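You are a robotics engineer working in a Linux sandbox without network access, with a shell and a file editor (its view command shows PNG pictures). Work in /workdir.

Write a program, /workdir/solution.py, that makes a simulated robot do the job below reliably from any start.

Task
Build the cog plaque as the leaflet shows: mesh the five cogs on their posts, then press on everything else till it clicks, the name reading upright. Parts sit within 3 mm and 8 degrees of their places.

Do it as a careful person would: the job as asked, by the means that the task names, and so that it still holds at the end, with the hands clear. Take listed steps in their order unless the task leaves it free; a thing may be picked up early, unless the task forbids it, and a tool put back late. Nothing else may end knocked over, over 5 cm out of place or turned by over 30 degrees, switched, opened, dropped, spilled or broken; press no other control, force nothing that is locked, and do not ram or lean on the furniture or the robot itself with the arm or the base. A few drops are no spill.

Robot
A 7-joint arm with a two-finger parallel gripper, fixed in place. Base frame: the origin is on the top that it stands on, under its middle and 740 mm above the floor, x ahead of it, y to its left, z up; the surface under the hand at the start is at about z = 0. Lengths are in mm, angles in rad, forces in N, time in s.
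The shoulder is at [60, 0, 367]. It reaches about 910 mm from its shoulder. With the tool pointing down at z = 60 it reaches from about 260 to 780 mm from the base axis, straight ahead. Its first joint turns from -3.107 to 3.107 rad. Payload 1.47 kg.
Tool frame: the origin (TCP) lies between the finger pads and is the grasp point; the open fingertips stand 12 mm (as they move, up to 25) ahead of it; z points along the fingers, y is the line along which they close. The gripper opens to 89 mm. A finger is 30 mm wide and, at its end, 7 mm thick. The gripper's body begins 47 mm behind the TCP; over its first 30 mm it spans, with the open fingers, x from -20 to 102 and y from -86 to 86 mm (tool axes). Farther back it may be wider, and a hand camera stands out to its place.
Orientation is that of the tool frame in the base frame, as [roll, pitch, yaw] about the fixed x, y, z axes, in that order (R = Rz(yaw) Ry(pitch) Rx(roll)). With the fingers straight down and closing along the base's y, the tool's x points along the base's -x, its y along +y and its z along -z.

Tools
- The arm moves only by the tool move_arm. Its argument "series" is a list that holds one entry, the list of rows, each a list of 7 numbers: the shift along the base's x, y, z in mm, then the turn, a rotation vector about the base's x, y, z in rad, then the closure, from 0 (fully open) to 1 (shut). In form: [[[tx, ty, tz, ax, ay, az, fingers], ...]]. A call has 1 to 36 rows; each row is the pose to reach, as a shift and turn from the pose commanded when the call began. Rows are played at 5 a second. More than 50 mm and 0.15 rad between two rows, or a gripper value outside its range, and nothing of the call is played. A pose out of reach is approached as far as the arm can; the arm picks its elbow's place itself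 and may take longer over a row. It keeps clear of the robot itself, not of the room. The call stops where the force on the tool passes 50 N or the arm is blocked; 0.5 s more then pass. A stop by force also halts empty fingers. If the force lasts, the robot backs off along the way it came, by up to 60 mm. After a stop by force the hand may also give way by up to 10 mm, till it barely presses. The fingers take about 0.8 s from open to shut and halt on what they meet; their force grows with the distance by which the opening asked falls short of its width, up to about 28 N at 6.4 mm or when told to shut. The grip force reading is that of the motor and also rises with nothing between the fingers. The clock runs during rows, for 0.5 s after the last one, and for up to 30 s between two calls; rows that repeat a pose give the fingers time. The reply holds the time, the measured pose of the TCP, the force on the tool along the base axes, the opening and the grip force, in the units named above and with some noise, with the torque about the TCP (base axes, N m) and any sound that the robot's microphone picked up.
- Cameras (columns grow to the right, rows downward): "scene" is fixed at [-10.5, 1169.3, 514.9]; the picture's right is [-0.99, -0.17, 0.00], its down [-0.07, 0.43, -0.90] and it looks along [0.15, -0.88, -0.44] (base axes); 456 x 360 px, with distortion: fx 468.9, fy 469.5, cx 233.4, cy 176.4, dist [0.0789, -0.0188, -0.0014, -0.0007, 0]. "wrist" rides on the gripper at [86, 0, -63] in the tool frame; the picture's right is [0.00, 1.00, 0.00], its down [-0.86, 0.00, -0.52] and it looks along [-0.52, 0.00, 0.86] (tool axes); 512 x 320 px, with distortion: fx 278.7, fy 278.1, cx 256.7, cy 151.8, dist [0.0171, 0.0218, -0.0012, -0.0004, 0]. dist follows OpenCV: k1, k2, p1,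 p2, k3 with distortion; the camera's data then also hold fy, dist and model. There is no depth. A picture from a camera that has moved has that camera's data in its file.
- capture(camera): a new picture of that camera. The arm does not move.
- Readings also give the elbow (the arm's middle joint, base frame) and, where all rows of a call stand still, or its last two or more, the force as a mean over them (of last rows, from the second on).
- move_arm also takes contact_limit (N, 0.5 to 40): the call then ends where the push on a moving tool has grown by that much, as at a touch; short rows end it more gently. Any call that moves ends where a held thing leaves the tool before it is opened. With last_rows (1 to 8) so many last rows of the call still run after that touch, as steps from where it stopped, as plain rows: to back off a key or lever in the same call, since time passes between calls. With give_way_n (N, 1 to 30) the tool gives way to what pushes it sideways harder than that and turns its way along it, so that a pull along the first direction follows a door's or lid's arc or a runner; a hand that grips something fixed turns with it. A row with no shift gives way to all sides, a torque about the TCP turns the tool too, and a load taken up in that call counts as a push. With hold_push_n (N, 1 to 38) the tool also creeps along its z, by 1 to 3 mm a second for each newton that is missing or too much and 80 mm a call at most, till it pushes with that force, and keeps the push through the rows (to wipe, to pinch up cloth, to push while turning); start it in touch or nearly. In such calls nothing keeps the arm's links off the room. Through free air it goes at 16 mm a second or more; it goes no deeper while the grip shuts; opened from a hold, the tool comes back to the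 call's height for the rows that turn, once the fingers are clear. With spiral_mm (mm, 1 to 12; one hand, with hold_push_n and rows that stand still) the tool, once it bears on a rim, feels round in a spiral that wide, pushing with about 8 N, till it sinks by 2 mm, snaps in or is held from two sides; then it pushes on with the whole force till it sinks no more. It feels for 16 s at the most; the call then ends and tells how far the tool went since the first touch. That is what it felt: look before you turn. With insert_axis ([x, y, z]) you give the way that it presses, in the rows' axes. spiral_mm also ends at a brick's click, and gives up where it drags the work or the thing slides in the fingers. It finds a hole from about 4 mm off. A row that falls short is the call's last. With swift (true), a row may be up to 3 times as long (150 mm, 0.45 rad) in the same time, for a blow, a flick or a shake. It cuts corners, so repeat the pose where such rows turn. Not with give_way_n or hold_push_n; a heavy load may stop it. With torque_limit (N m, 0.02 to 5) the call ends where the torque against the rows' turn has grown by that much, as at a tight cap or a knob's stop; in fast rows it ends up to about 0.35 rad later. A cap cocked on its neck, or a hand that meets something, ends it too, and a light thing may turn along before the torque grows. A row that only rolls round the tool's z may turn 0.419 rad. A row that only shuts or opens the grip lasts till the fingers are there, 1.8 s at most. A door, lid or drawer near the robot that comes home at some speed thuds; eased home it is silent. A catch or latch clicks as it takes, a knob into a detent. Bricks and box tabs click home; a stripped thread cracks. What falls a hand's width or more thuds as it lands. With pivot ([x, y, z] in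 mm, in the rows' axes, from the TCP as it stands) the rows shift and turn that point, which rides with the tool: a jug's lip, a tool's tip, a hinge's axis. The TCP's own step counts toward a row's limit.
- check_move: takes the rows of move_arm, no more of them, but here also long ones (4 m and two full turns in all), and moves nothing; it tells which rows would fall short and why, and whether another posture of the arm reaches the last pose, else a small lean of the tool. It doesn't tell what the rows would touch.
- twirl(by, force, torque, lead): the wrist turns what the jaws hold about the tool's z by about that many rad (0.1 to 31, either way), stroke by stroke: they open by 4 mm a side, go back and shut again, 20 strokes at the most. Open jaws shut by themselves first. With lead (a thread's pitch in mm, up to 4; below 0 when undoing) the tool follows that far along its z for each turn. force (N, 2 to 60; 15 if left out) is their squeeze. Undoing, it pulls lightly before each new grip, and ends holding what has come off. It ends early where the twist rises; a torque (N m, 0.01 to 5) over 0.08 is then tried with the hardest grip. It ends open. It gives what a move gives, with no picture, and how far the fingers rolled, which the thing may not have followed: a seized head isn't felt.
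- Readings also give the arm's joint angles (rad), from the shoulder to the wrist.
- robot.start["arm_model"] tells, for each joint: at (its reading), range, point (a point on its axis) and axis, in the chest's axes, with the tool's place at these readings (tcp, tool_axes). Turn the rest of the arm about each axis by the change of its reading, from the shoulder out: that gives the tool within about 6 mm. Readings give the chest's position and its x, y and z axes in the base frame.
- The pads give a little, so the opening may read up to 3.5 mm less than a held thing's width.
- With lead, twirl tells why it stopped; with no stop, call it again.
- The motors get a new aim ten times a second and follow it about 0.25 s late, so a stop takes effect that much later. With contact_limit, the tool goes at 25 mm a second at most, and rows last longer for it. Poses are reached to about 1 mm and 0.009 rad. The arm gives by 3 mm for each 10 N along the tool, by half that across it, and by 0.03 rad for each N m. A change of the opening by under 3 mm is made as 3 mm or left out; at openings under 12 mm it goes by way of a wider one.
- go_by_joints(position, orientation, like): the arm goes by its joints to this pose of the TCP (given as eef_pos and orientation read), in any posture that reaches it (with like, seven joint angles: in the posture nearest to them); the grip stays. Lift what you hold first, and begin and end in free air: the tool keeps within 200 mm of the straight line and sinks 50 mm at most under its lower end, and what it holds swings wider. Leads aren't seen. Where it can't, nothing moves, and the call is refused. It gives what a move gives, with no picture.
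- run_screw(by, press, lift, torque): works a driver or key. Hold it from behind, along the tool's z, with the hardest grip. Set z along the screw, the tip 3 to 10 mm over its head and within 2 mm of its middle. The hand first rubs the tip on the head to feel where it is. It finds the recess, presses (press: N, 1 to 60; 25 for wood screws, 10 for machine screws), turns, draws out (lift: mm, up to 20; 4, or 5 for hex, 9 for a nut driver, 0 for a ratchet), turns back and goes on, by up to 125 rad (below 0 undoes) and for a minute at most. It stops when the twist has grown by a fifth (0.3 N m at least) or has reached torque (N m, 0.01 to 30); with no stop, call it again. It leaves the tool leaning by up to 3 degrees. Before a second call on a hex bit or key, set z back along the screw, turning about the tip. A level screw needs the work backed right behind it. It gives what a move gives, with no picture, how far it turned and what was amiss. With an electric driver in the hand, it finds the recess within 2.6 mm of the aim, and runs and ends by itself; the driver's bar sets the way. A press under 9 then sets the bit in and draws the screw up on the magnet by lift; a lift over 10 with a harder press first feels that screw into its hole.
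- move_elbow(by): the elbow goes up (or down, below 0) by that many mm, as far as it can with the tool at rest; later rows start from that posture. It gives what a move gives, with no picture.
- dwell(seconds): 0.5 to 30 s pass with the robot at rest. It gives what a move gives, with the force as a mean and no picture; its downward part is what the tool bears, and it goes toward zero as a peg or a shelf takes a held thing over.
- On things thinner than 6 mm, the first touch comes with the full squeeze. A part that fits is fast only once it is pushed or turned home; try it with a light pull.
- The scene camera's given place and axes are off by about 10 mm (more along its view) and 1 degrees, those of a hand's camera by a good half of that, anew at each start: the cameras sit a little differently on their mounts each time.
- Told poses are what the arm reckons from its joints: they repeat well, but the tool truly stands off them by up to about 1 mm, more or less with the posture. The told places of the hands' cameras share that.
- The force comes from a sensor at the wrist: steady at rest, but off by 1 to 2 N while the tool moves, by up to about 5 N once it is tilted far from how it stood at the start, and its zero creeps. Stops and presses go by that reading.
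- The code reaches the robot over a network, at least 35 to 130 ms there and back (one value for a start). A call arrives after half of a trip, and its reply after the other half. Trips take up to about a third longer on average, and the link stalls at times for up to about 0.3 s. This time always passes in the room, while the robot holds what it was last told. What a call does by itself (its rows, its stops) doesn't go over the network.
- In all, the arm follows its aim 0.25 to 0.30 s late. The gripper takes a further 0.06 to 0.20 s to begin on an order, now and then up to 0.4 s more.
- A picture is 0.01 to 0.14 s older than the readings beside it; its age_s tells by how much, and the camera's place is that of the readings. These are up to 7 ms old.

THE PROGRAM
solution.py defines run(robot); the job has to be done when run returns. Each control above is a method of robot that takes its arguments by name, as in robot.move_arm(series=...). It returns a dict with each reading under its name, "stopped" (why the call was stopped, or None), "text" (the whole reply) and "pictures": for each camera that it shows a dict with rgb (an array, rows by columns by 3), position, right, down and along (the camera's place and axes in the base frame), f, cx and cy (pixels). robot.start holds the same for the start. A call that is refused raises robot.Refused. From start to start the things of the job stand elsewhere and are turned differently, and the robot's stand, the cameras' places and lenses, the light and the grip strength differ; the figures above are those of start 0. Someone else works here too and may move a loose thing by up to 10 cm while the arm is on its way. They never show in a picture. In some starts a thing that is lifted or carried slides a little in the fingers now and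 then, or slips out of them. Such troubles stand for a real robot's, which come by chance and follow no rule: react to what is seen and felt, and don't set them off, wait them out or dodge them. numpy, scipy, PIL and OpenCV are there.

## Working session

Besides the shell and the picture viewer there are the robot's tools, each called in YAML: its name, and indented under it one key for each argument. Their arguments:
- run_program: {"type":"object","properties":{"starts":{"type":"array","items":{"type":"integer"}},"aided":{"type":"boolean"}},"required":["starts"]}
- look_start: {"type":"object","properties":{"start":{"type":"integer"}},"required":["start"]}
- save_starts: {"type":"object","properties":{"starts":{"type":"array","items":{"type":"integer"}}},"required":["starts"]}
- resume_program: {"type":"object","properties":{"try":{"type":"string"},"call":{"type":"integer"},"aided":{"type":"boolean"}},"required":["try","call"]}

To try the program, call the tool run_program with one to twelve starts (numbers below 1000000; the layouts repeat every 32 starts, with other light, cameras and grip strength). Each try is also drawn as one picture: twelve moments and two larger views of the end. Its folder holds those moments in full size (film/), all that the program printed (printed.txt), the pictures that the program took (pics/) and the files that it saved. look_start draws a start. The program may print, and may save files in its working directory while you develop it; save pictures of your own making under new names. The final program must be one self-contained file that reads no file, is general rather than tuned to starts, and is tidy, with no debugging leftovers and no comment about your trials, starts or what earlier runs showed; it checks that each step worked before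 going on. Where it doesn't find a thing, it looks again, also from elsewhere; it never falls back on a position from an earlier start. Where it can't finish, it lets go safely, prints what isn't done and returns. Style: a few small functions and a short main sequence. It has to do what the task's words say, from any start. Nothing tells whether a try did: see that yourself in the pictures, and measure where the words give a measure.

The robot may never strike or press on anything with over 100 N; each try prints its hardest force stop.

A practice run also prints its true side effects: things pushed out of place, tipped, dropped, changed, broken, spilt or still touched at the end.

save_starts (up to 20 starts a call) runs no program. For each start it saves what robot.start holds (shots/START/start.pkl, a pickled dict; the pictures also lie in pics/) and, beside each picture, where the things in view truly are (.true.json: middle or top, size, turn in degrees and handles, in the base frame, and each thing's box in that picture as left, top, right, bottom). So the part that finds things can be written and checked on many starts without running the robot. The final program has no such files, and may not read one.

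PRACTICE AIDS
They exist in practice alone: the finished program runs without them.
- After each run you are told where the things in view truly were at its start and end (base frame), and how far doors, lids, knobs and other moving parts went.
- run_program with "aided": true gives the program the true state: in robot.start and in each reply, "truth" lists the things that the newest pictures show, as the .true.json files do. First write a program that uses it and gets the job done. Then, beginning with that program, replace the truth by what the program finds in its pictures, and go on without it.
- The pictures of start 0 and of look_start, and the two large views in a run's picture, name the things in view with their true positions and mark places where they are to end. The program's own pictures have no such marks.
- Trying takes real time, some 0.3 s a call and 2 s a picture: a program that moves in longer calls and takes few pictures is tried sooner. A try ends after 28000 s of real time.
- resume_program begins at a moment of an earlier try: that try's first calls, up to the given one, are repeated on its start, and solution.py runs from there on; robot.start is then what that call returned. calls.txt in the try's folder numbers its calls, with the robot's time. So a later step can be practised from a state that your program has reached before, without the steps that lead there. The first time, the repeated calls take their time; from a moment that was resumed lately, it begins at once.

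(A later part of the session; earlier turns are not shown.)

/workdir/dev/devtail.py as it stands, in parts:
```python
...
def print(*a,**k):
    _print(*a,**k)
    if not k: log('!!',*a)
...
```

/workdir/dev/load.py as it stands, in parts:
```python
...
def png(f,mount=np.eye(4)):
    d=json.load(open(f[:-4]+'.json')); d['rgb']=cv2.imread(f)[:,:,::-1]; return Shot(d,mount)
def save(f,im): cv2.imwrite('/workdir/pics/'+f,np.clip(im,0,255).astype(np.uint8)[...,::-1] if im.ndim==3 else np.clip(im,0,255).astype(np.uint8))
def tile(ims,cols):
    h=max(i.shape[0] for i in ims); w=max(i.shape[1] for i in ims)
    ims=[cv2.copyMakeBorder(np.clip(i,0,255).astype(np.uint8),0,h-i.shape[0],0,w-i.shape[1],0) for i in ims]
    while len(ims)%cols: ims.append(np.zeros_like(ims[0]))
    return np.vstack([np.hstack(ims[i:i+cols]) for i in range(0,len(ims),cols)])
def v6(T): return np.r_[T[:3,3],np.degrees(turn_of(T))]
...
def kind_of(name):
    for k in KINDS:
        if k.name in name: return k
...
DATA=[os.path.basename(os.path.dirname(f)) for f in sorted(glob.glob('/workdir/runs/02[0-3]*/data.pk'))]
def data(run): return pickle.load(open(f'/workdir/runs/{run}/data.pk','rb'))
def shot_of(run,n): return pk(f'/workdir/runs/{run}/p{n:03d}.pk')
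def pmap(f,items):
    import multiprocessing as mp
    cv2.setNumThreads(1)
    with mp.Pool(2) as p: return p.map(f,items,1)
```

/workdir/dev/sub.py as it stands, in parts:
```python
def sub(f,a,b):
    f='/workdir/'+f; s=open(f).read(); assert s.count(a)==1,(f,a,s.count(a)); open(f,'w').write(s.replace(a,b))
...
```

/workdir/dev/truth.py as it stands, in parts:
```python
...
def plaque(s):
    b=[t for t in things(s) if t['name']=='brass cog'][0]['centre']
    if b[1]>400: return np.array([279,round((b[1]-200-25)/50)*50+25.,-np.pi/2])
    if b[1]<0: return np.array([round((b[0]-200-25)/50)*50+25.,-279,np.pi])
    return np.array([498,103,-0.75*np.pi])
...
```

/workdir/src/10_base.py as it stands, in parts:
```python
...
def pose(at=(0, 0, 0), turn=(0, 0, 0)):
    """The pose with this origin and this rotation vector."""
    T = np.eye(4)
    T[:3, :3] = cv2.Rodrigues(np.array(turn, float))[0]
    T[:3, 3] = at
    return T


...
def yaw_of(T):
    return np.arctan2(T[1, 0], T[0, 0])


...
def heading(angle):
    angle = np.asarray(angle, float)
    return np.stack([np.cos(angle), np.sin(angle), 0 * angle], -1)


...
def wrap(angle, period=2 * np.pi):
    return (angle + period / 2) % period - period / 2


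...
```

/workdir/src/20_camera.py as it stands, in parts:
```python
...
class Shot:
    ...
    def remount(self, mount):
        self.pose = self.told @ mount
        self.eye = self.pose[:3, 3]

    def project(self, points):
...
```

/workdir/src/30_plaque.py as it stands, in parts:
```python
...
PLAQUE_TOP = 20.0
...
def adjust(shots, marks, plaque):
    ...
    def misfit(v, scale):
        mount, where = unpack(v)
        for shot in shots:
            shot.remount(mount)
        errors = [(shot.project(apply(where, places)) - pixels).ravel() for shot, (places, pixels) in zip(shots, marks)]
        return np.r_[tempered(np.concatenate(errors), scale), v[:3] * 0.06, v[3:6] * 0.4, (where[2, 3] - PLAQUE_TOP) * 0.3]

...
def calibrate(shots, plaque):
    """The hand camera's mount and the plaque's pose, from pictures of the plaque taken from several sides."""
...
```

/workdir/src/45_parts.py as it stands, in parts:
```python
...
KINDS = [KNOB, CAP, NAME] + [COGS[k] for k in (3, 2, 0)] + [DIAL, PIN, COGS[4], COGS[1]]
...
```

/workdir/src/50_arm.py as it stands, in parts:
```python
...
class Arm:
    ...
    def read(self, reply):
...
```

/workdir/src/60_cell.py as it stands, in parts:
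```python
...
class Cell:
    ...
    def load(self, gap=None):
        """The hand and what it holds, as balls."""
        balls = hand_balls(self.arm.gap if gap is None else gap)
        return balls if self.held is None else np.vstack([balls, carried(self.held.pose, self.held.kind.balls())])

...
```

```bash
cd /workdir; cat src/80_act.py src/85_main.py; cat dev/devtail.py dev/load.py dev/g1.py dev/truth.py dev/sub.py dev/mk.sh
```

```text
# ---------------------------------------------------------------- handling

def holds(arm, kind):
    return abs(arm.gap - kind.band[0] + 0.4) < 2.2


def squeezed(T, kind):
    """A part's pose in the tool's frame once the pads have centred it and set it square."""
    middle = apply(T, Z * np.mean(kind.band[1:]))
    turn = np.cross(T[:3, 1] * np.sign(T[1, 1]), Y) if kind is NAME else np.cross(T[:3, 2], unit(T[:3, 2] * [1, 0, 1]))
    return pose(middle * [1, 0, 1], turn) @ pose(-middle) @ T


def pick(cell, part, grip, joints):
    """Take a part, after a last look that it still lies there."""
    arm, kind = cell.arm, part.kind
    arm.fingers(grip.opening + 14)
    cell.travel(part.pose @ grip.pose @ pose(-Z * APPROACH), joints)
    shot = cell.photo()
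    seen = refine(kind, [shot], part.pose, [2, 2, 0.2, 0.005, 0.005, 0.05], 3)
    log("last look", shot.n, round(agreement(kind, [shot], seen), 2), seen[:3, 3] - part.pose[:3, 3])
    if agreement(kind, [shot], seen) < 0.7 * kind.least or np.linalg.norm(seen[:3, 3] - part.pose[:3, 3]) > 3.5:
        raise Trouble(f"the {kind.name} is no longer where it was seen")
    part.pose, T = seen, seen @ grip.pose
    arm.fingers(grip.opening)
    arm.line(T @ pose(-Z * 20))
    arm.line(T @ pose(-Z * 5), step=4, contact_limit=4)
    low = clearance(carried(T, hand_balls(grip.opening)[:28]), cell.floor()) < 1.2
    arm.line(T @ pose(Z * 2.5 * low), step=2, contact_limit=3)
    short = -(inv(T) @ arm.pose)[2, 3]
    if short < 2:
        arm.fingers(0)
    say(arm, f"short {short:.1f} shut")
    if short >= 2 or not holds(arm, kind):
        part.misses += (T,)
        arm.fingers(grip.opening)
        arm.line(T @ pose(-Z * APPROACH), step=12)
        raise Trouble(f"the fingers did not get round the {kind.name}")
    cell.loose.remove(part)
    cell.gripped = squeezed(inv(arm.pose) @ part.pose, kind)
    cell.held = Part(kind, cell.gripped, part.setbacks)
    arm.line(shifted(arm.pose, Z * LIFT), step=12)
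    if not holds(arm, kind):
        raise Trouble(f"the {kind.name} has slipped out")


def check_hold(cell):
    """Measure how the part sits between the fingers. Returns the picture."""
    arm, held = cell.arm, cell.held
    if not holds(arm, held.kind):
        raise Trouble(f"the {held.kind.name} has slipped out")
    shot, T = cell.photo(), arm.pose @ cell.gripped
    across, sight = arm.pose[:3, 1], unit(apply(T, held.kind.shape.middle) - shot.eye)
    axes = block_diag(*(np.c_[np.cross(across, way), across, way] for way in (sight, T[:3, 2])))
    seen = refine(held.kind, [shot], T, [2, 1.2, 0.1, 0.01, 0.03, 0.06], 3, axes)
    score = agreement(held.kind, [shot], seen)
    log("in hand", shot.n, f"{score:.2f}", (seen[:3, 3] - T[:3, 3]) @ axes[:3, :3], np.degrees(turn_of(seen @ inv(T))) @ axes[3:, 3:], v6(held.pose))
    if score > 0.6 * held.kind.least:
        held.pose = inv(arm.pose) @ seen
    return shot


def let_go(cell):
    """Open the fingers a little and lift them off the part. Returns the part."""
    arm, part = cell.arm, cell.held
    part.pose, cell.held = arm.pose @ part.pose, None
    arm.fingers(part.kind.band[0] + 6)
    arm.line(shifted(arm.pose, Z * 45), step=12)
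    return part


def set_down(cell):
    """Put the held part on a free spot of the mat."""
    arm = cell.arm
    found = rest_landing(cell, cell.held)
    if found is None:
        raise Trouble(f"there is no place to set the {cell.held.kind.name} down")
    end, joints = found
    cell.travel(shifted(end, Z * 30) @ inv(cell.held.pose), joints)
    check_hold(cell)
    arm.line(shifted(end, Z * 12) @ inv(cell.held.pose))
    arm.line(shifted(end, -Z * 4) @ inv(cell.held.pose), step=2, contact_limit=3)
    cell.loose.append(let_go(cell))


def free_hand(cell):
    """Empty the hand after a step that went wrong."""
    arm, part = cell.arm, cell.held
    if part is None:
        return
    if arm.gap > 3:
        try:
            return set_down(cell)
        except Trouble:
            if arm.gap > 3:
                arm.line(shifted(arm.pose, -Z * arm.pose[2, 3]), step=5, contact_limit=3)
    part = let_go(cell)
    part.pose = resting(part.kind, part.middle, 0, 0, cell.floor())
    cell.loose.append(part)


def push(cell, force, **options):
    return cell.arm.line(cell.arm.pose, rest=2, hold_push_n=force, insert_axis=[0, 0, -1], **options)


def off_seat(cell, seat):
    """How far the held part's foot is beside its place, and how far above it."""
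    x, y, z = (inv(cell.plaque @ seat.pose) @ cell.arm.pose @ cell.held.pose)[:3, 3]
    return np.hypot(x, y), z


def hover(cell, seat):
    """Bring the held part over its seat, making sure of the hold and of the plaque. Returns the pose to go for."""
    for checked in (False, True):
        found = seat_landing(cell, cell.held, seat)
        if found is None:
            raise Trouble(f"the {seat.kind.name} cannot be brought to its place as it is held")
        end, joints = found
        cell.travel(shifted(end, Z * (seat.rise - seat.left + HOVER)) @ inv(cell.held.pose), joints)
        if plaque_is_steady(cell, check_hold(cell)) or checked:
            return end
        find_plaque_again(cell)


def engage(cell, seat):
    """Feel the held part onto its post or into its hole."""
    arm, clicks = cell.arm, cell.arm.clicks
    for width in (3.5, 5):
        mouth = shifted(hover(cell, seat), Z * (seat.rise - seat.left))
        arm.line(shifted(mouth, Z * 3) @ inv(cell.held.pose), step=4, contact_limit=4)
        push(cell, 5, spiral_mm=width)
        beside, above = off_seat(cell, seat)
        say(arm, f"engage beside {beside:.1f} above {above:.1f} {v6(inv(mouth) @ arm.pose @ cell.held.pose)}")
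        if arm.clicks > clicks or holds(arm, seat.kind) and beside < 4.5 and above < seat.rise - 2.3:
            return
        arm.line(shifted(arm.pose, Z * (seat.rise + HOVER - above)), step=6)
    raise Trouble(f"the {seat.kind.name} does not find its place")


def mesh(cell, seat):
    """Turn a cog that stands on its neighbour's teeth until it drops between them."""
    arm = cell.arm
    for share in (0.25, -0.5, 0.75, -0.35, -0.3, None):
        if off_seat(cell, seat)[1] < 2.5:
            return
        if share:
            foot = (arm.pose @ cell.held.pose)[:3, 3]
            arm.line(pose(foot + Z * 2.5, Z * share * 2 * np.pi / seat.kind.teeth) @ pose(-foot) @ arm.pose)
            push(cell, 4, spiral_mm=1)
            say(arm, f"mesh {off_seat(cell, seat)}")
    arm.line(shifted(arm.pose, Z * (seat.rise + 5)), step=6)
    raise Trouble(f"the {seat.kind.name} does not mesh")


def push_till_click(cell, forces, clicks):
    """Push ever harder until a further click is heard. Returns whether one was."""
    for force in forces:
        if cell.arm.clicks == clicks:
            push(cell, force)
            say(cell.arm, f"push {force}")
    return cell.arm.clicks > clicks


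def press(cell, seat, part, clicks):
    """Press a part that stands in its seat home with the shut fingertips."""
    arm, kind = cell.arm, seat.kind
    top = apply(cell.plaque @ seat.pose, Z * kind.shape.levels[-1])
    tips = pose(Z * tip_reach(0), Y * np.pi)
    found = landing(cell, tips, 0, [pose(top, Z * turn) for turn in YAWS], 35, cell.obstacles(but=part))
    if found is None:
        raise Trouble(f"there is no room to press the {kind.name}")
    T = found[0] @ inv(tips)
    arm.fingers(0)
    cell.travel(shifted(T, Z * 35), found[1])
    shot = cell.photo()
    upright = cell.plaque @ seat.pose @ pose(Z * 2, Z * yaw_of(inv(cell.plaque @ seat.pose) @ part.pose))
    seen = refine(kind, [shot], upright, [0.7, 0.7, 1.5, 0.05, 0.05, 0.05], 3)
    log("before press", shot.n, round(agreement(kind, [shot], seen), 2), v6(inv(upright) @ seen))
    if agreement(kind, [shot], seen) < 0.8 * kind.least:
        raise Trouble(f"the {kind.name} does not stand in its place")
    arm.line(shifted(T, Z * 10))
    arm.line(shifted(T, -Z * 3), step=3, contact_limit=3)
    say(arm, f"touch {arm.pose[2, 3] - T[2, 3]:.1f}")
    clicked = push_till_click(cell, (8, 14, 21, 28, 35), clicks)
    arm.line(shifted(arm.pose, Z * 35), step=12)
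    if not clicked:
        raise Trouble(f"the {kind.name} does not click")


def seat_part(cell, seat):
    """Fit the held part, and note it as fitted."""
    arm, kind, clicks = cell.arm, seat.kind, cell.arm.clicks
    engage(cell, seat)
    if kind.teeth:
        mesh(cell, seat)
    elif kind is not PIN:
        push_till_click(cell, (12, 18, 24), clicks)
    part = let_go(cell)
    cell.loose.append(part)
    if not kind.teeth and arm.clicks == clicks:
        press(cell, seat, part, clicks)
    cell.loose.remove(part)
    home = cell.plaque @ seat.pose
    T = home @ pose(turn=Z * yaw_of(inv(home) @ part.pose))
    if kind.teeth:
        shot = cell.photo()
        seen = refine(kind, [shot], T, [0.7, 0.7, 0.3, 0.005, 0.005, 0.06], 2)
        log("after", shot.n, round(agreement(kind, [shot], seen), 2), v6(inv(T) @ seen))
        T = seen if agreement(kind, [shot], seen) > 0.7 * kind.least else T
    cell.fitted.append(Part(kind, seat.pose @ pose(turn=Z * yaw_of(inv(home) @ T))))


# ---------------------------------------------------------------- the job

STEPS = ([(kind, kind.post) for kind in COGS] + [(KNOB, BRASS.post)] + [(CAP, kind.post) for kind in COGS]
         + [(PIN, hole) for hole in HOLES] + [(DIAL, DIAL_AT), (NAME, NAME_AT)])
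ANY_TURN, NO_TURN = rad(np.arange(0, 360, 10)), np.zeros(1)


def cog_seat(cell, kind):
    """A cog's seat, with its teeth turned to fall between those of the cog before it."""
    if kind is BRASS:
        return Seat(kind, pose([*kind.post, COG_SEAT]), NO_TURN, POST_TOP - COG_SEAT)
    before = cell.fitted[-1]
    x, y = np.subtract(kind.post, before.kind.post)
    line = np.arctan2(y, x)
    turn = line + np.pi - (np.pi - before.kind.teeth * (line - yaw_of(before.pose))) / kind.teeth
    return Seat(kind, pose([*kind.post, COG_SEAT], Z * turn), np.arange(kind.teeth) * 2 * np.pi / kind.teeth, POST_TOP - COG_SEAT)


def knob_seat(cell):
    """The knob's seat, on the peg of the brass cog as that stands now."""
    brass = cell.fitted[0]
    T = cell.plaque @ brass.pose
    shots = [top_view(cell, T[:3, 3]), side_view(cell, T[:3, 3])]
    fits = [refine(BRASS, shots, T @ pose(turn=Z * turn), [1, 1, 0.5, 0.005, 0.005, 0.2], 2) for turn in (0, -0.1, 0.1)]
    T = oriented(BRASS, shots, max(fits, key=lambda fit: agreement(BRASS, shots, fit)))
    log("crank", shots[0].n, v6(inv(cell.plaque @ brass.pose) @ T))
    brass.pose = pose(brass.pose[:3, 3], Z * yaw_of(inv(cell.plaque) @ T))
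    return Seat(KNOB, brass.pose @ pose([CRANK, 0, 6]), ANY_TURN, CRANK_TOP - 6, 1)


def seat_for(cell, kind, place):
    if kind.teeth:
        return cog_seat(cell, kind)
    if kind is KNOB:
        return knob_seat(cell)
    if kind is CAP:
        return Seat(kind, pose([*place, 22]), ANY_TURN, POST_TOP - 22)
    if kind is PIN:
        return Seat(kind, pose([*place, -8]), ANY_TURN, 8, 4, rad(11))
    return Seat(kind, pose([*place, 0]), NO_TURN, 6)


def install(cell, kind, place):
    """Fit one part, setting it down and taking it anew where its grip does not serve or something goes wrong."""
    for _ in range(8):
        try:
            log("==", kind.name, place, cell.arm.reply["t"])
            seat = seat_for(cell, kind, place)
            part = locate(cell, kind)
            part.setbacks += 1
            grip, joints, direct = choose_grip(cell, part, seat)
            log("at", part.middle, "tilt", tilt_deg(part.pose), "yaw", round(np.degrees(yaw_of(part.pose)), 1), "pitch", round(np.degrees(grip.key[0])), inv(grip.pose)[:3, 3], grip.opening, direct)
            pick(cell, part, grip, joints)
            if direct:
                return seat_part(cell, seat)
            cell.held.setbacks -= 2
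            set_down(cell)
        except Trouble as trouble:
            print(f"{trouble}; trying again")
            free_hand(cell)
    raise Trouble(f"the {kind.name} could not be fitted")


def run(robot):
    cell = Cell(robot)
    try:
        get_bearings(cell)
        log("bearings", cell.arm.reply["t"], v6(cell.arm.mount), v6(cell.plaque), cell.sheet is not None)
        survey(cell)
        log("survey", cell.arm.reply["t"], [kind.name for kind in missing(cell)])
        for kind, place in STEPS:
            dev_install(cell, kind, place)
    except Trouble as trouble:
        print(f"Stopped: {trouble}. Not fitted: {', '.join(kind.name for kind, _ in STEPS[len(cell.fitted):])}.")
    cell.arm.line(shifted(cell.arm.pose, Z * 60))
    final_look(cell)

# ---- dev only
np.set_printoptions(precision=1, suppress=True, linewidth=200)
_logf=open('log.txt','w')
def log(*a): print(*a,file=_logf,flush=True)
_print=print
def print(*a,**k):
    _print(*a,**k)
    if not k: log('!!',*a)
def v6(T): return np.r_[T[:3,3],np.degrees(turn_of(T))]
def tilt_deg(T): return round(float(np.degrees(np.arccos(np.clip(T[2,2],-1,1)))))
def say(a,tag=''):
    r=a.reply; extra=[l for l in r['text'].split('\n') if not l.startswith(('t:','eef','orient','contact_f','ft_t','finger_','joint','elbow','chest','mean f'))]
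    log(tag,'t',r['t'],a.pose[:3,3],'F',a.force,'gap',a.gap,r['finger_force'],extra or '')
def keep(a,name,cam='wrist'):
    s=a.shot(cam); cv2.imwrite(name+'.png',s.rgb[:,:,::-1].astype(np.uint8)); return s
import pickle
_photo=Cell.photo
def _logged(self,*a):
    s=_photo(self,*a); _logged.n+=1
    d=dict(s.__dict__); d['rgb']=np.round(s.rgb/self.white).astype(np.uint8); d['white']=self.white
    d['plaque']=self.plaque; d['mat']=self.mat; d['sheet']=self.sheet; d['joints']=self.arm.joints; d['t']=self.arm.reply['t']; d['closure']=self.arm.closure
    enc=lambda p:(p.kind.name,p.pose,p.setbacks)
    d['loose']=[enc(p) for p in self.loose]; d['fitted']=[enc(p) for p in self.fitted]; d['held']=self.held and enc(self.held)
    pickle.dump((d,self.arm.pose,self.arm.gap),open(f'p{_logged.n:03d}.pk','wb')); s.n=_logged.n; return s
_logged.n=0
Cell.photo=_logged
_read=Arm.read
def _rd(self,reply):
    st=_read(self,reply)
    odd=[l for l in reply['text'].split('\n') if l.startswith('heard') and 'snap' not in l]
    if odd or st and not any(w in st for w in('it sank','as much as was asked')): log('?? t',reply['t'],self.pose[:3,3],'gap',self.gap,st,odd)
    return st
Arm.read=_rd
def final_look(cell):
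    if cell.plaque is not None:
        cell.arm.fingers(80); s=cell.look(cell.plaque[:3,3]+Z*10,215,yaw_of(cell.plaque)+np.pi/2,rad(15)); cv2.imwrite('final.png',np.clip(s.rgb[:,:,::-1],0,255).astype(np.uint8))
        log('final',s.n,cell.arm.reply['t'],'clicks',cell.arm.clicks)
def dev_install(cell,kind,place):
    try: install(cell,kind,place)
    except Trouble as e:
        if kind.teeth: raise
        print('GAVE UP',e)
import os
os.environ["OMP_NUM_THREADS"]="1"; os.environ["OPENBLAS_NUM_THREADS"]="1"
import glob,pickle,json,time,sys
def log(*a): print(*a)
def tilt_deg(T): return round(float(np.degrees(np.arccos(np.clip(T[2,2],-1,1)))))
for _f in sorted(glob.glob('/workdir/src/[0-8]*.py')): exec(compile(open(_f).read(),_f,'exec'))
np.set_printoptions(precision=2, suppress=True, linewidth=170)
def pkl(f,cam='wrist',mount=np.eye(4)): return Shot(pickle.load(open(f,'rb'))['pictures'][cam],mount)
def png(f,mount=np.eye(4)):
    d=json.load(open(f[:-4]+'.json')); d['rgb']=cv2.imread(f)[:,:,::-1]; return Shot(d,mount)
def save(f,im): cv2.imwrite('/workdir/pics/'+f,np.clip(im,0,255).astype(np.uint8)[...,::-1] if im.ndim==3 else np.clip(im,0,255).astype(np.uint8))
def tile(ims,cols):
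    h=max(i.shape[0] for i in ims); w=max(i.shape[1] for i in ims)
    ims=[cv2.copyMakeBorder(np.clip(i,0,255).astype(np.uint8),0,h-i.shape[0],0,w-i.shape[1],0) for i in ims]
    while len(ims)%cols: ims.append(np.zeros_like(ims[0]))
    return np.vstack([np.hstack(ims[i:i+cols]) for i in range(0,len(ims),cols)])
def v6(T): return np.r_[T[:3,3],np.degrees(turn_of(T))]
def tool_of(rep): 
    T=np.eye(4); T[:3,:3]=Rotation.from_euler('xyz',rep['orientation']).as_matrix(); T[:3,3]=rep['eef_pos']; return T
def gridded(im,half,step,every=5,lab=10):
    im=np.ascontiguousarray(np.clip(im[::-1],0,255).astype(np.uint8)); h,w=im.shape[:2]
    for x in range(-int(half[0]//every)*every,int(half[0])+1,every):
        for y in range(-int(half[1]//every)*every,int(half[1])+1,every):
            u,v=int(round(w//2+x/step)),int(round(h//2-y/step)); cv2.circle(im,(u,v),1 if x and y else 2,(0,255,0),-1)
            if x%lab==0 and y==0: cv2.putText(im,str(x),(u-8,10),0,.35,(255,255,0))
            if y%lab==0 and x==0: cv2.putText(im,str(y),(0,v+3),0,.35,(255,255,0))
    return im
def pk(f):
    d,T,g=pickle.load(open(f,'rb')); s=Shot.__new__(Shot); s.__dict__.update(d); s.tool=T; s.gap=g; return s
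def pk(f):
    d,T,g=pickle.load(open(f,'rb')); s=Shot.__new__(Shot); s.__dict__.update(d); s.tool=T; s.gap=g
    s.rgb=(s.rgb*d.get('white',1)).astype(np.float32); s.name=f; return s
_pk=pk
def pk(f,mount=None):
    s=_pk(f); s.layers={}
    if mount is not None: s.remount(mount)
    return s
def kind_of(name):
    for k in KINDS:
        if k.name in name: return k
def overlay(s,kind,T,zoom=3,size=200,txt=''):
    u,v=s.project(apply(T,kind.shape.middle)); z=zoom
    M=np.float32([[z,0,size/2-z*u],[0,z,size/2-z*v]]); im=np.clip(cv2.warpAffine(s.rgb,M,(size,size),flags=cv2.INTER_CUBIC),0,255).astype(np.uint8)
    p,a,st,_=kind.shape.edges(apply(inv(T),s.eye),1.0); px=(s.project(apply(T,p))-[u,v])*z+size/2
    for (x,y),k in zip(px,st):
        if 0<=x<size-1 and 0<=y<size-1: im[int(round(y)),int(round(x))]=(0,255,0) if k else (255,255,0)
    cv2.putText(im,txt,(2,10),0,.38,(255,255,255)); return im
def tilt_of(T): return np.degrees(np.arccos(np.clip(T[2,2],-1,1)))
def facing(s,c,half,step,every=2):
    d=unit(s.eye-c); x=unit(np.cross(Z,d)); T=np.eye(4); T[:3,:3]=np.c_[x,np.cross(d,x),d]; T[:3,3]=c
    print('elev',np.degrees(np.arcsin(d[2])),'cos',np.hypot(*d[:2])); return gridded(s.flatten(T,half,step)[0],half,step,every,10)
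def upright(s,c,half,step,every=2):
    d=unit((s.eye-c)*[1,1,0]); x=unit(np.cross(Z,d)); T=np.eye(4); T[:3,:3]=np.c_[x,Z,d]; T[:3,3]=c
    return gridded(s.flatten(T,half,step)[0],half,step,every,10)
class _R: pass
def cell_at(run,n):
    s=pk(f'/workdir/runs/{run}/p{n:03d}.pk'); r=_R(); r.start=pickle.load(open(f'/workdir/shots/{int(run.split("start")[1])%32}/start.pkl','rb')); r.start.setdefault('stopped',None); r.start.setdefault('text','')
    c=Cell(r); c.plaque,c.mat,c.sheet=s.plaque,s.mat,s.sheet; dec=lambda e:Part(kind_of(e[0]),e[1],e[2])
    c.loose=[dec(e) for e in s.loose]; c.fitted=[dec(e) for e in s.fitted]; c.held=s.held and dec(s.held)
    c.arm.joints,c.arm.pose,c.arm.gap=s.joints,s.tool,s.gap; return c,s
def show_route(c,goal):
    start=c.arm.joints; ch=c.arm.chain; print('start',start,ch.forward(start)[0][0][:3,3])
    for stop in c.route(goal):
        count=int(abs(stop-start)[:6].max()/1.3)+1
        for q in np.linspace(start,stop,count+1)[1:]: print('   ',q,ch.forward(q)[0][0][:3,3],ch.forward(q)[0][0][:3,2])
        start=stop
import os
DATA=[os.path.basename(os.path.dirname(f)) for f in sorted(glob.glob('/workdir/runs/02[0-3]*/data.pk'))]
def data(run): return pickle.load(open(f'/workdir/runs/{run}/data.pk','rb'))
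def shot_of(run,n): return pk(f'/workdir/runs/{run}/p{n:03d}.pk')
def pmap(f,items):
    import multiprocessing as mp
    cv2.setNumThreads(1)
    with mp.Pool(2) as p: return p.map(f,items,1)
TRUTH={}
_rd0=Arm.read
def _rd1(self,reply):
    tr=reply.get('truth') or []
    for t in (tr['things'] if isinstance(tr,dict) else tr):
        old=[k for k,u in TRUTH.items() if u['name']==t['name'] and np.linalg.norm(np.subtract(u['centre'],t['centre']))<12]
        TRUTH[old[0] if old else len(TRUTH)]=t
    return _rd0(self,reply) if 'eef_pos' in reply else None
Arm.read=_rd1
def _shot(self,camera='wrist'):
    r=self.robot.capture(camera=camera); _rd1(self,r); return Shot(r['pictures'][camera], self.mount if camera=='wrist' else np.eye(4))
Arm.shot=_shot
def run(robot):
    cell=Cell(robot); out={}
    try:
        get_bearings(cell); cell.arm.fingers(14)
        out['survey']=[cell.look(apply(cell.mat,[x,y,10]),320).n for x,y in SPOTS]
        out['truth0']=list(TRUTH.values()); todo=[]
        for t in out['truth0']:
            n,c,tilt=t['name'],np.array(t['centre']),t['tilt']; size=max(t['size'])/2
            near=min([cell.floor()[2].distance(c),STAND[0].distance(c)-45,cell.floor()[3].distance(c)]+[np.linalg.norm(c-u['centre'])-max(u['size'])/2 for u in out['truth0'] if u is not t])-size
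            rests={'pin':(0,91,121),'kno':(90,)}.get(n.split()[-1][:3],(0,))
            odd=min(abs(tilt-r) for r in rests)
            w=(odd>2)*(1+0.001*odd)+(near<12)*1.2
            if w: todo.append((w-0.7*('cog' in n),t))
        todo=sorted([t for w,t in sorted(todo,key=lambda a:-a[0])[:5]],key=lambda t:-apply(inv(cell.mat),t['centre'])[0]); out['close']=[]
        for t in todo:
            try: out['close'].append((t,top_view(cell,np.array(t['centre'])).n,side_view(cell,np.array(t['centre'])).n))
            except Trouble as e: log('no view',t['name'],t['centre'],e)
    except Trouble as e: print(e)
    out['truth']=list(TRUTH.values()); out['mount']=cell.arm.mount; pickle.dump(out,open('data.pk','wb'))
import json,pickle,numpy as np
def things(s):
    T={}
    for c in('scene','wrist'):
        for t in json.load(open(f'/workdir/shots/{s}/pics/000_{c}.true.json'))['things']:
            T[(t['name'],tuple(t['centre']))]=t
    return list(T.values())
def plaque(s):
    b=[t for t in things(s) if t['name']=='brass cog'][0]['centre']
    if b[1]>400: return np.array([279,round((b[1]-200-25)/50)*50+25.,-np.pi/2])
    if b[1]<0: return np.array([round((b[0]-200-25)/50)*50+25.,-279,np.pi])
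    return np.array([498,103,-0.75*np.pi])
def local(s,p):
    P=plaque(s); c,sn=np.cos(P[2]),np.sin(P[2]); d=np.array(p[:2])-P[:2]; return np.array([c*d[0]+sn*d[1],-sn*d[0]+c*d[1]])
def sub(f,a,b):
    f='/workdir/'+f; s=open(f).read(); assert s.count(a)==1,(f,a,s.count(a)); open(f,'w').write(s.replace(a,b))
def between(f,a,b,new):
    f='/workdir/'+f; s=open(f).read(); i=s.index(a); j=s.index(b,i) if b else len(s); open(f,'w').write(s[:i]+new+s[j:])
#!/bin/sh
cd /workdir; cat src/[0-8]*.py dev/devtail.py dev/$1 > solution.py
```

```bash
cd /workdir; python3 - <<'E'
exec(open('/workdir/dev/sub.py').read())
sub('src/30_plaque.py','(where[2, 3] - PLAQUE_TOP) * 0.3]','(where[2, 3] - PLAQUE_TOP) * 1.5]')
E
cat > dev/cal_all.py <<'E'
exec(open('/workdir/dev/load.py').read())
import truth as tr
def one(run):
    shots=[shot_of(run,n) for n in range(2,8)]
    pl=shots[0].plaque
    try: mount,plaque=calibrate(shots,pl)
    except Trouble as e: return run,None
    return run,(mount,plaque)
res=dict(pmap(one,DATA))
for run,r in res.items():
    P=tr.plaque(int(run.split('start')[1])%32); d=data(run)
    print(run, None if r is None else (v6(r[0]), r[1][:3,3]-[P[0],P[1],20], round(np.degrees(wrap(yaw_of(r[1])-P[2])),2)), len(d.get('survey',[])), len(d['truth']))
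pickle.dump(res,open('/workdir/dev/cal.pk','wb'))
E
time python3 dev/cal_all.py | sed 's/array//g;s/np.float64//g'
```

```text
020_start2 (([ 2.19,  0.85, -1.03,  0.32,  0.41,  0.42]), ([1.29, 0.46, 0.15]), (-0.11)) 9 16
021_start10 (([ 0.42, -4.79, -5.08,  0.36, -0.02, -0.54]), ([-0.03, -1.08,  0.  ]), (0.07)) 9 17
021_start11 (([ 2.2 ,  7.34,  5.57, -0.61,  0.05,  0.18]), ([-1.7 , -0.18, -0.17]), (0.07)) 9 22
021_start12 (([ 4.27,  1.61, -7.86,  0.05,  0.1 , -0.3 ]), ([-0.6 ,  2.4 ,  0.56]), (0.04)) 9 17
021_start13 (([ -7.06,   1.65, -15.  ,   0.46,  -0.29,   0.47]), ([ 0.56,  0.26, -0.03]), (-0.11)) 9 17
021_start14 (([-3.41,  1.93, -6.47,  0.13,  0.54,  0.48]), ([1.15, 0.4 , 0.68]), (0.02)) 9 16
021_start3 (([ 1.61, -4.75, -4.39, -0.27,  0.32,  0.19]), ([ 1.58,  1.45, -0.31]), (0.14)) 9 17
021_start4 (([ 3.05,  2.89,  2.59,  0.15, -0.57, -0.68]), ([-1.02, -0.82, -0.12]), (0.05)) 9 21
021_start5 (([-0.91,  1.08,  6.02, -0.33, -0.68, -0.25]), ([-2.28,  0.56,  0.29]), (0.14)) 9 17
021_start6 (([ 1.61, -6.74, -0.35,  0.61,  0.6 , -0.49]), ([-1.08,  1.23, -0.27]), (-0.01)) 9 16
021_start7 (([ 6.63, -1.25, -3.9 , -0.21,  0.29, -0.12]), ([0.36, 0.15, 0.3 ]), (-0.11)) 9 16
021_start8 (([-2.07, -5.9 , -9.84, -0.15, -0.11,  0.51]), ([-0.26,  1.29, -0.07]), (-0.05)) 9 16
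021_start9 (([ 0.29,  0.74,  3.76, -0.21,  0.46, -0.23]), ([-0.65,  0.05, -0.36]), (0.15)) 9 16
022_start15 (([-3.85,  2.68, -4.69,  0.06,  0.1 ,  0.54]), ([ 0.59,  2.16, -1.02]), (-0.16)) 9 16
022_start16 (([-4.35, -1.4 , -0.36,  0.25, -0.17, -0.22]), ([-0.87,  1.09, -0.42]), (-0.15)) 9 17
022_start17 (([ 1.11, -0.  ,  6.21, -0.21, -0.74,  0.19]), ([-0.35, -0.98, -0.16]), (0.03)) 9 16
022_start18 (([-3.72, -1.33,  2.1 , -0.48,  0.67, -0.34]), ([-1.07, -1.61, -0.36]), (-0.06)) 9 20
022_start19 (([ 3.77,  8.  , -8.94, -0.6 ,  0.56, -0.12]), ([ 0.15, -1.81, -0.05]), (0.08)) 9 17
022_start20 (([  0.73,  10.06, -10.65,  -0.05,   0.17,   0.15]), ([ 0.84,  2.07, -0.71]), (0.12)) 9 16
022_start21 (([ 2.92,  3.14,  2.76,  0.03, -0.22,  0.47]), ([-1.17,  1.69,  0.21]), (-0.04)) 9 20
022_start22 (([ 6.21,  1.97,  0.91,  0.22, -0.35,  0.59]), ([ 0.63,  1.09, -0.18]), (0.08)) 9 16
022_start23 (([ 1.89,  2.65,  0.33, -0.47,  0.22, -0.12]), ([-0.9 ,  0.1 , -0.38]), (0.07)) 9 17
022_start24 (([ 4.34, -0.21,  1.97, -0.08, -0.27, -0.43]), ([-0.47, -1.28, -0.7 ]), (-0.13)) 9 21
022_start25 (([ 5.7 , -2.61,  3.11,  0.06, -0.59,  0.17]), ([ 0.26, -1.85,  0.05]), (0.01)) 9 17
022_start26 (([-2.61,  0.48,  5.4 , -0.02,  1.22, -0.14]), ([-0.14,  0.15, -2.11]), (-0.2)) 9 16
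023_start1 (([-3.12,  2.74,  4.62,  0.43, -0.05, -0.75]), ([-0.26, -1.34,  0.34]), (0.6)) 0 16
023_start27 (([ -3.84,  -1.93, -16.59,   0.94,  -0.22,  -0.13]), ([-0.57,  2.36, -1.29]), (-0.53)) 9 20
023_start28 (([ 8.11,  2.45, 11.06, -0.49, -0.16, -0.52]), ([-1.3 , -0.25, -0.48]), (0.12)) 9 20
023_start29 (([ 1.52,  7.36,  5.31, -0.26, -0.05,  0.23]), ([-1.88,  0.21, -0.12]), (-0.04)) 9 16
023_start30 (([ 0.04,  1.34,  2.92, -0.05,  0.07,  0.16]), ([-1.21, -1.1 , -0.01]), (0.04)) 9 21
023_start31 (([ 0.15,  1.09, -8.64,  0.37,  0.56, -0.23]), ([ 0.58, -0.05, -0.25]), (0.09)) 9 16
real	1m3.556s
user	1m48.710s
sys	0m7.637s
```

```bash
cd /workdir; cat > dev/t1.py <<'E'
exec(open('/workdir/dev/load.py').read())
from collections import Counter
for run in DATA:
    d=data(run)
    c=Counter(t['name'] for t in d['truth']); c0=Counter(t['name'] for t in d.get('truth0',[]))
    print(run,len(d.get('truth0',[])),len(d['truth']),{k:v for k,v in c.items() if kind_of(k) is None or v!=kind_of(k).count},[k.name for k in KINDS if not any(k.name in n for n in c)])
print(data(DATA[2])['truth'][0]); print([t['name'] for t in data(DATA[2])['truth']])
E
python3 dev/t1.py
```

```text
020_start2 16 16 {} ['name plate']
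021_start10 17 17 {} []
021_start11 21 22 {'slate plaque': 1, 'cog plaque leaflet': 1, 'organza roll': 1, 'cog project board': 1, 'button case': 1} []
021_start12 17 17 {} []
021_start13 17 17 {} []
021_start14 16 16 {} ['name plate']
021_start3 17 17 {} []
021_start4 21 21 {'slate plaque': 1, 'cog plaque leaflet': 1, 'organza roll': 1, 'cog project board': 1} []
021_start5 17 17 {} []
021_start6 16 16 {} ['name plate']
021_start7 16 16 {} ['name plate']
021_start8 16 16 {} ['name plate']
021_start9 16 16 {} ['name plate']
022_start15 16 16 {} ['name plate']
022_start16 17 17 {} []
022_start17 16 16 {} ['name plate']
022_start18 20 20 {'slate plaque': 1, 'cog plaque leaflet': 1, 'organza roll': 1} []
022_start19 17 17 {} []
022_start20 16 16 {} ['name plate']
022_start21 19 20 {'slate plaque': 1, 'cog plaque leaflet': 1, 'organza roll': 1} []
022_start22 16 16 {} ['name plate']
022_start23 17 17 {} []
022_start24 21 21 {'slate plaque': 1, 'cog plaque leaflet': 1, 'cog project board': 1, 'organza roll': 1} []
022_start25 17 17 {} []
022_start26 16 16 {} ['name plate']
023_start1 0 16 {'pearl pin': 3} []
023_start27 19 20 {'cog plaque leaflet': 1, 'slate plaque': 1, 'organza roll': 1} []
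023_start28 19 20 {'cog plaque leaflet': 1, 'slate plaque': 1, 'cog project board': 1} []
023_start29 16 16 {} ['name plate']
023_start30 21 21 {'slate plaque': 1, 'cog plaque leaflet': 1, 'organza roll': 1, 'cog project board': 1} []
023_start31 16 16 {} ['name plate']
{'name': 'brass cog', 'centre': [349.0, 525.0, 15.0], 'size': [71.0, 71.0, 17.0], 'yaw': -90.0, 'tilt': 0, 'foot_top_z': [6.0, 23.0]}
['brass cog', 'steel cog', 'copper cog', 'teal cog', 'iron cog', 'pink rose cap', 'pink rose cap', 'pink rose cap', 'pink rose cap', 'pink rose cap', 'pearl pin', 'pearl pin', 'pearl pin', 'pearl pin', 'crank knob', 'clock dial', 'name plate', 'slate plaque', 'cog plaque leaflet', 'organza roll', 'cog project board', 'button case']
```

```bash
cd /workdir; cat > dev/t2.py <<'E'
exec(open('/workdir/dev/load.py').read())
run=sys.argv[1]; d=data(run); ims=[]
for n in d['survey']:
    s=shot_of(run,n); im=s.rgb.copy(); im[s.hidden>0]=im[s.hidden>0]*0.75+[40,0,0]; ims.append(im)
save('sv.png',tile(ims,3))
E
python3 dev/t2.py 021_start11; ls runs/018_start1 | head -50; ls shots | tr '\n' ' '
```

```text
calls.txt
film
film.png
final.png
log.txt
p001.pk
p002.pk
p003.pk
p004.pk
p005.pk
p006.pk
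p007.pk
p008.pk
p009.pk
p010.pk
p011.pk
p012.pk
p013.pk
p014.pk
p015.pk
p016.pk
p017.pk
p018.pk
p019.pk
p020.pk
p021.pk
p022.pk
p023.pk
p024.pk
p025.pk
p026.pk
p027.pk
p028.pk
p029.pk
p030.pk
p031.pk
p032.pk
p033.pk
p034.pk
p035.pk
p036.pk
p037.pk
p038.pk
p039.pk
p040.pk
p041.pk
p042.pk
p043.pk
p044.pk
p045.pk
0 1 10 11 12 13 14 15 16 17 18 19 2 20 21 22 23 24 25 26 27 28 29 3 30 31 4 5 6 7 8 9 
```

View /workdir/pics/sv.png

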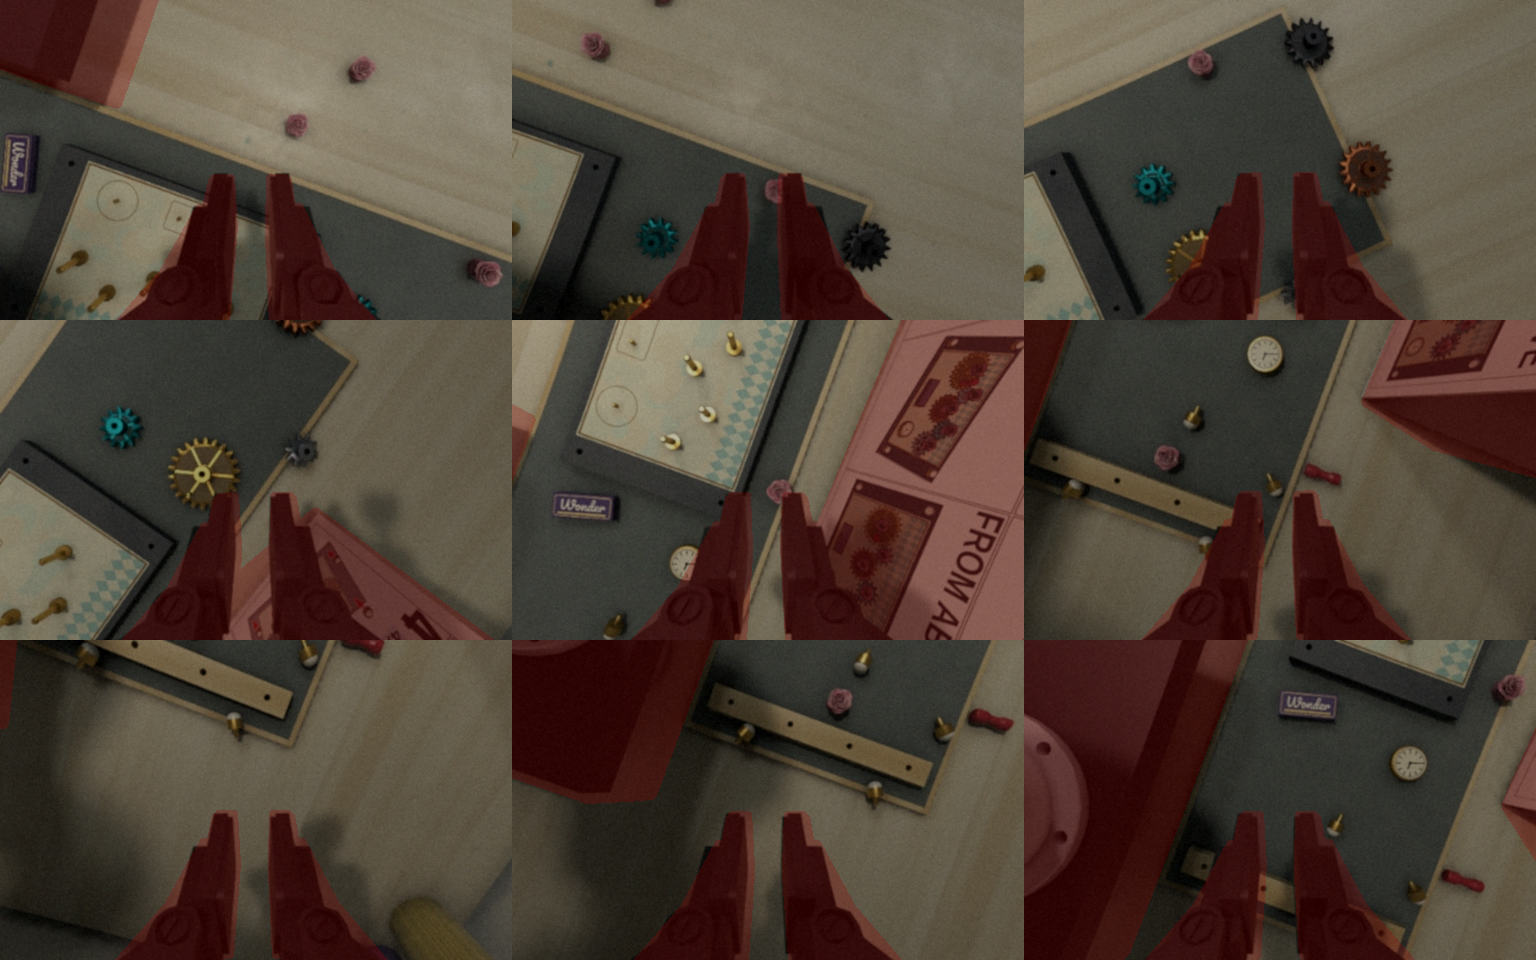

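```bash
cd /workdir; cat > dev/t3.py <<'E'
exec(open('/workdir/dev/load.py').read())
ims=[]
for s0 in (0,1,2,3,5,8):
    s=png(f'/workdir/shots/{s0}/pics/000_scene.png'); u,v=s.project(np.array([0,40,50.]))
    z=4; M=np.float32([[z,0,256-z*u],[0,z,200-z*v]]); im=np.clip(cv2.warpAffine(s.rgb,M,(512,400),flags=cv2.INTER_CUBIC)*1.4,0,255).astype(np.uint8)
    for zz,col in ((0,(255,0,0)),(100,(0,255,0))):
        P=np.array([[x,y,zz] for x,y in ((141,219),(141,-133),(-141,-133),(-141,219))],float); px=(s.project(P)-[u,v])*z+[256,200]
        cv2.polylines(im,[px.astype(np.int32)],True,col,1)
    ims.append(im)
save('st.png',tile(ims,3))
E
python3 dev/t3.py
```

```text
(no output)
```

View /workdir/pics/st.png

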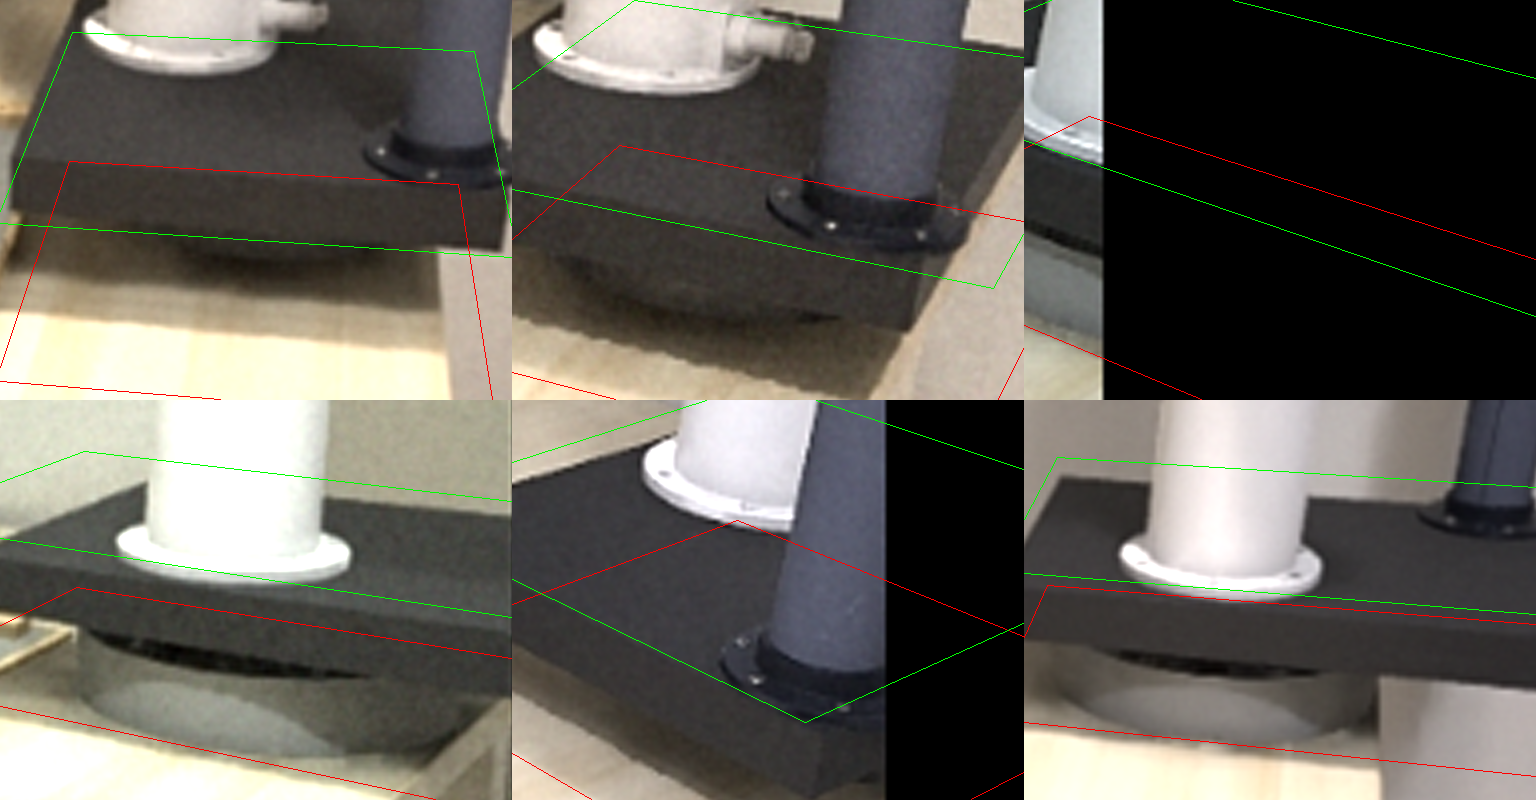

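```bash
cd /workdir; cat > dev/t3.py <<'E'
exec(open('/workdir/dev/load.py').read())
cal=pickle.load(open('/workdir/dev/cal.pk','rb'))
x0,x1,y0,y1,z0,z1,R=map(float,sys.argv[1:8])
cands=[]
for run in DATA:
    for n in data(run).get('survey',[]):
        s=shot_of(run,n); s.remount(cal[run][0])
        for k,c in enumerate(([141,219,80],[141,-133,80])):
            px=s.project(np.array(c,float))
            if (px>40).all() and (px<s.size-40).all() and not s.hidden[int(px[1])+25,int(px[0])] is None and (np.array(c)-s.eye)@s.pose[:3,2]>100: cands.append((k,s.rgb.mean(),run,n))
ims=[]
pick=sorted([c for c in cands if c[0]==0],key=lambda c:-c[1])[:5]+sorted([c for c in cands if c[0]==1],key=lambda c:-c[1])[:4]
for k,_,run,n in pick:
    s=shot_of(run,n); s.remount(cal[run][0]); im=np.clip(255*(s.rgb/255)**0.6,0,255).astype(np.uint8).copy()
    for zz,col in ((z0,(255,0,0)),(z1,(0,255,0))):
        C=np.array([[x,y,zz] for x,y in ((x1,y1),(x1,y0),(x0,y0),(x0,y1),(x1,y1))],float)
        P=np.vstack([np.linspace(a,b,40) for a,b in zip(C,C[1:])])
        for u,v in s.project(P):
            if 0<=u<511 and 0<=v<319: im[int(round(v)),int(round(u))]=col
    for u,v in s.project(R*heading(np.arange(100)*.0628)):
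        if 0<=u<511 and 0<=v<319: im[int(round(v)),int(round(u))]=(0,0,255)
    cv2.putText(im,f'{run} {n} {s.eye.round()}',(2,12),0,.4,(255,255,0)); ims.append(im)
save('st.png',tile(ims,3))
E
python3 dev/t3.py -141 141 -133 219 50 83 120
```

```text
(no output)
```

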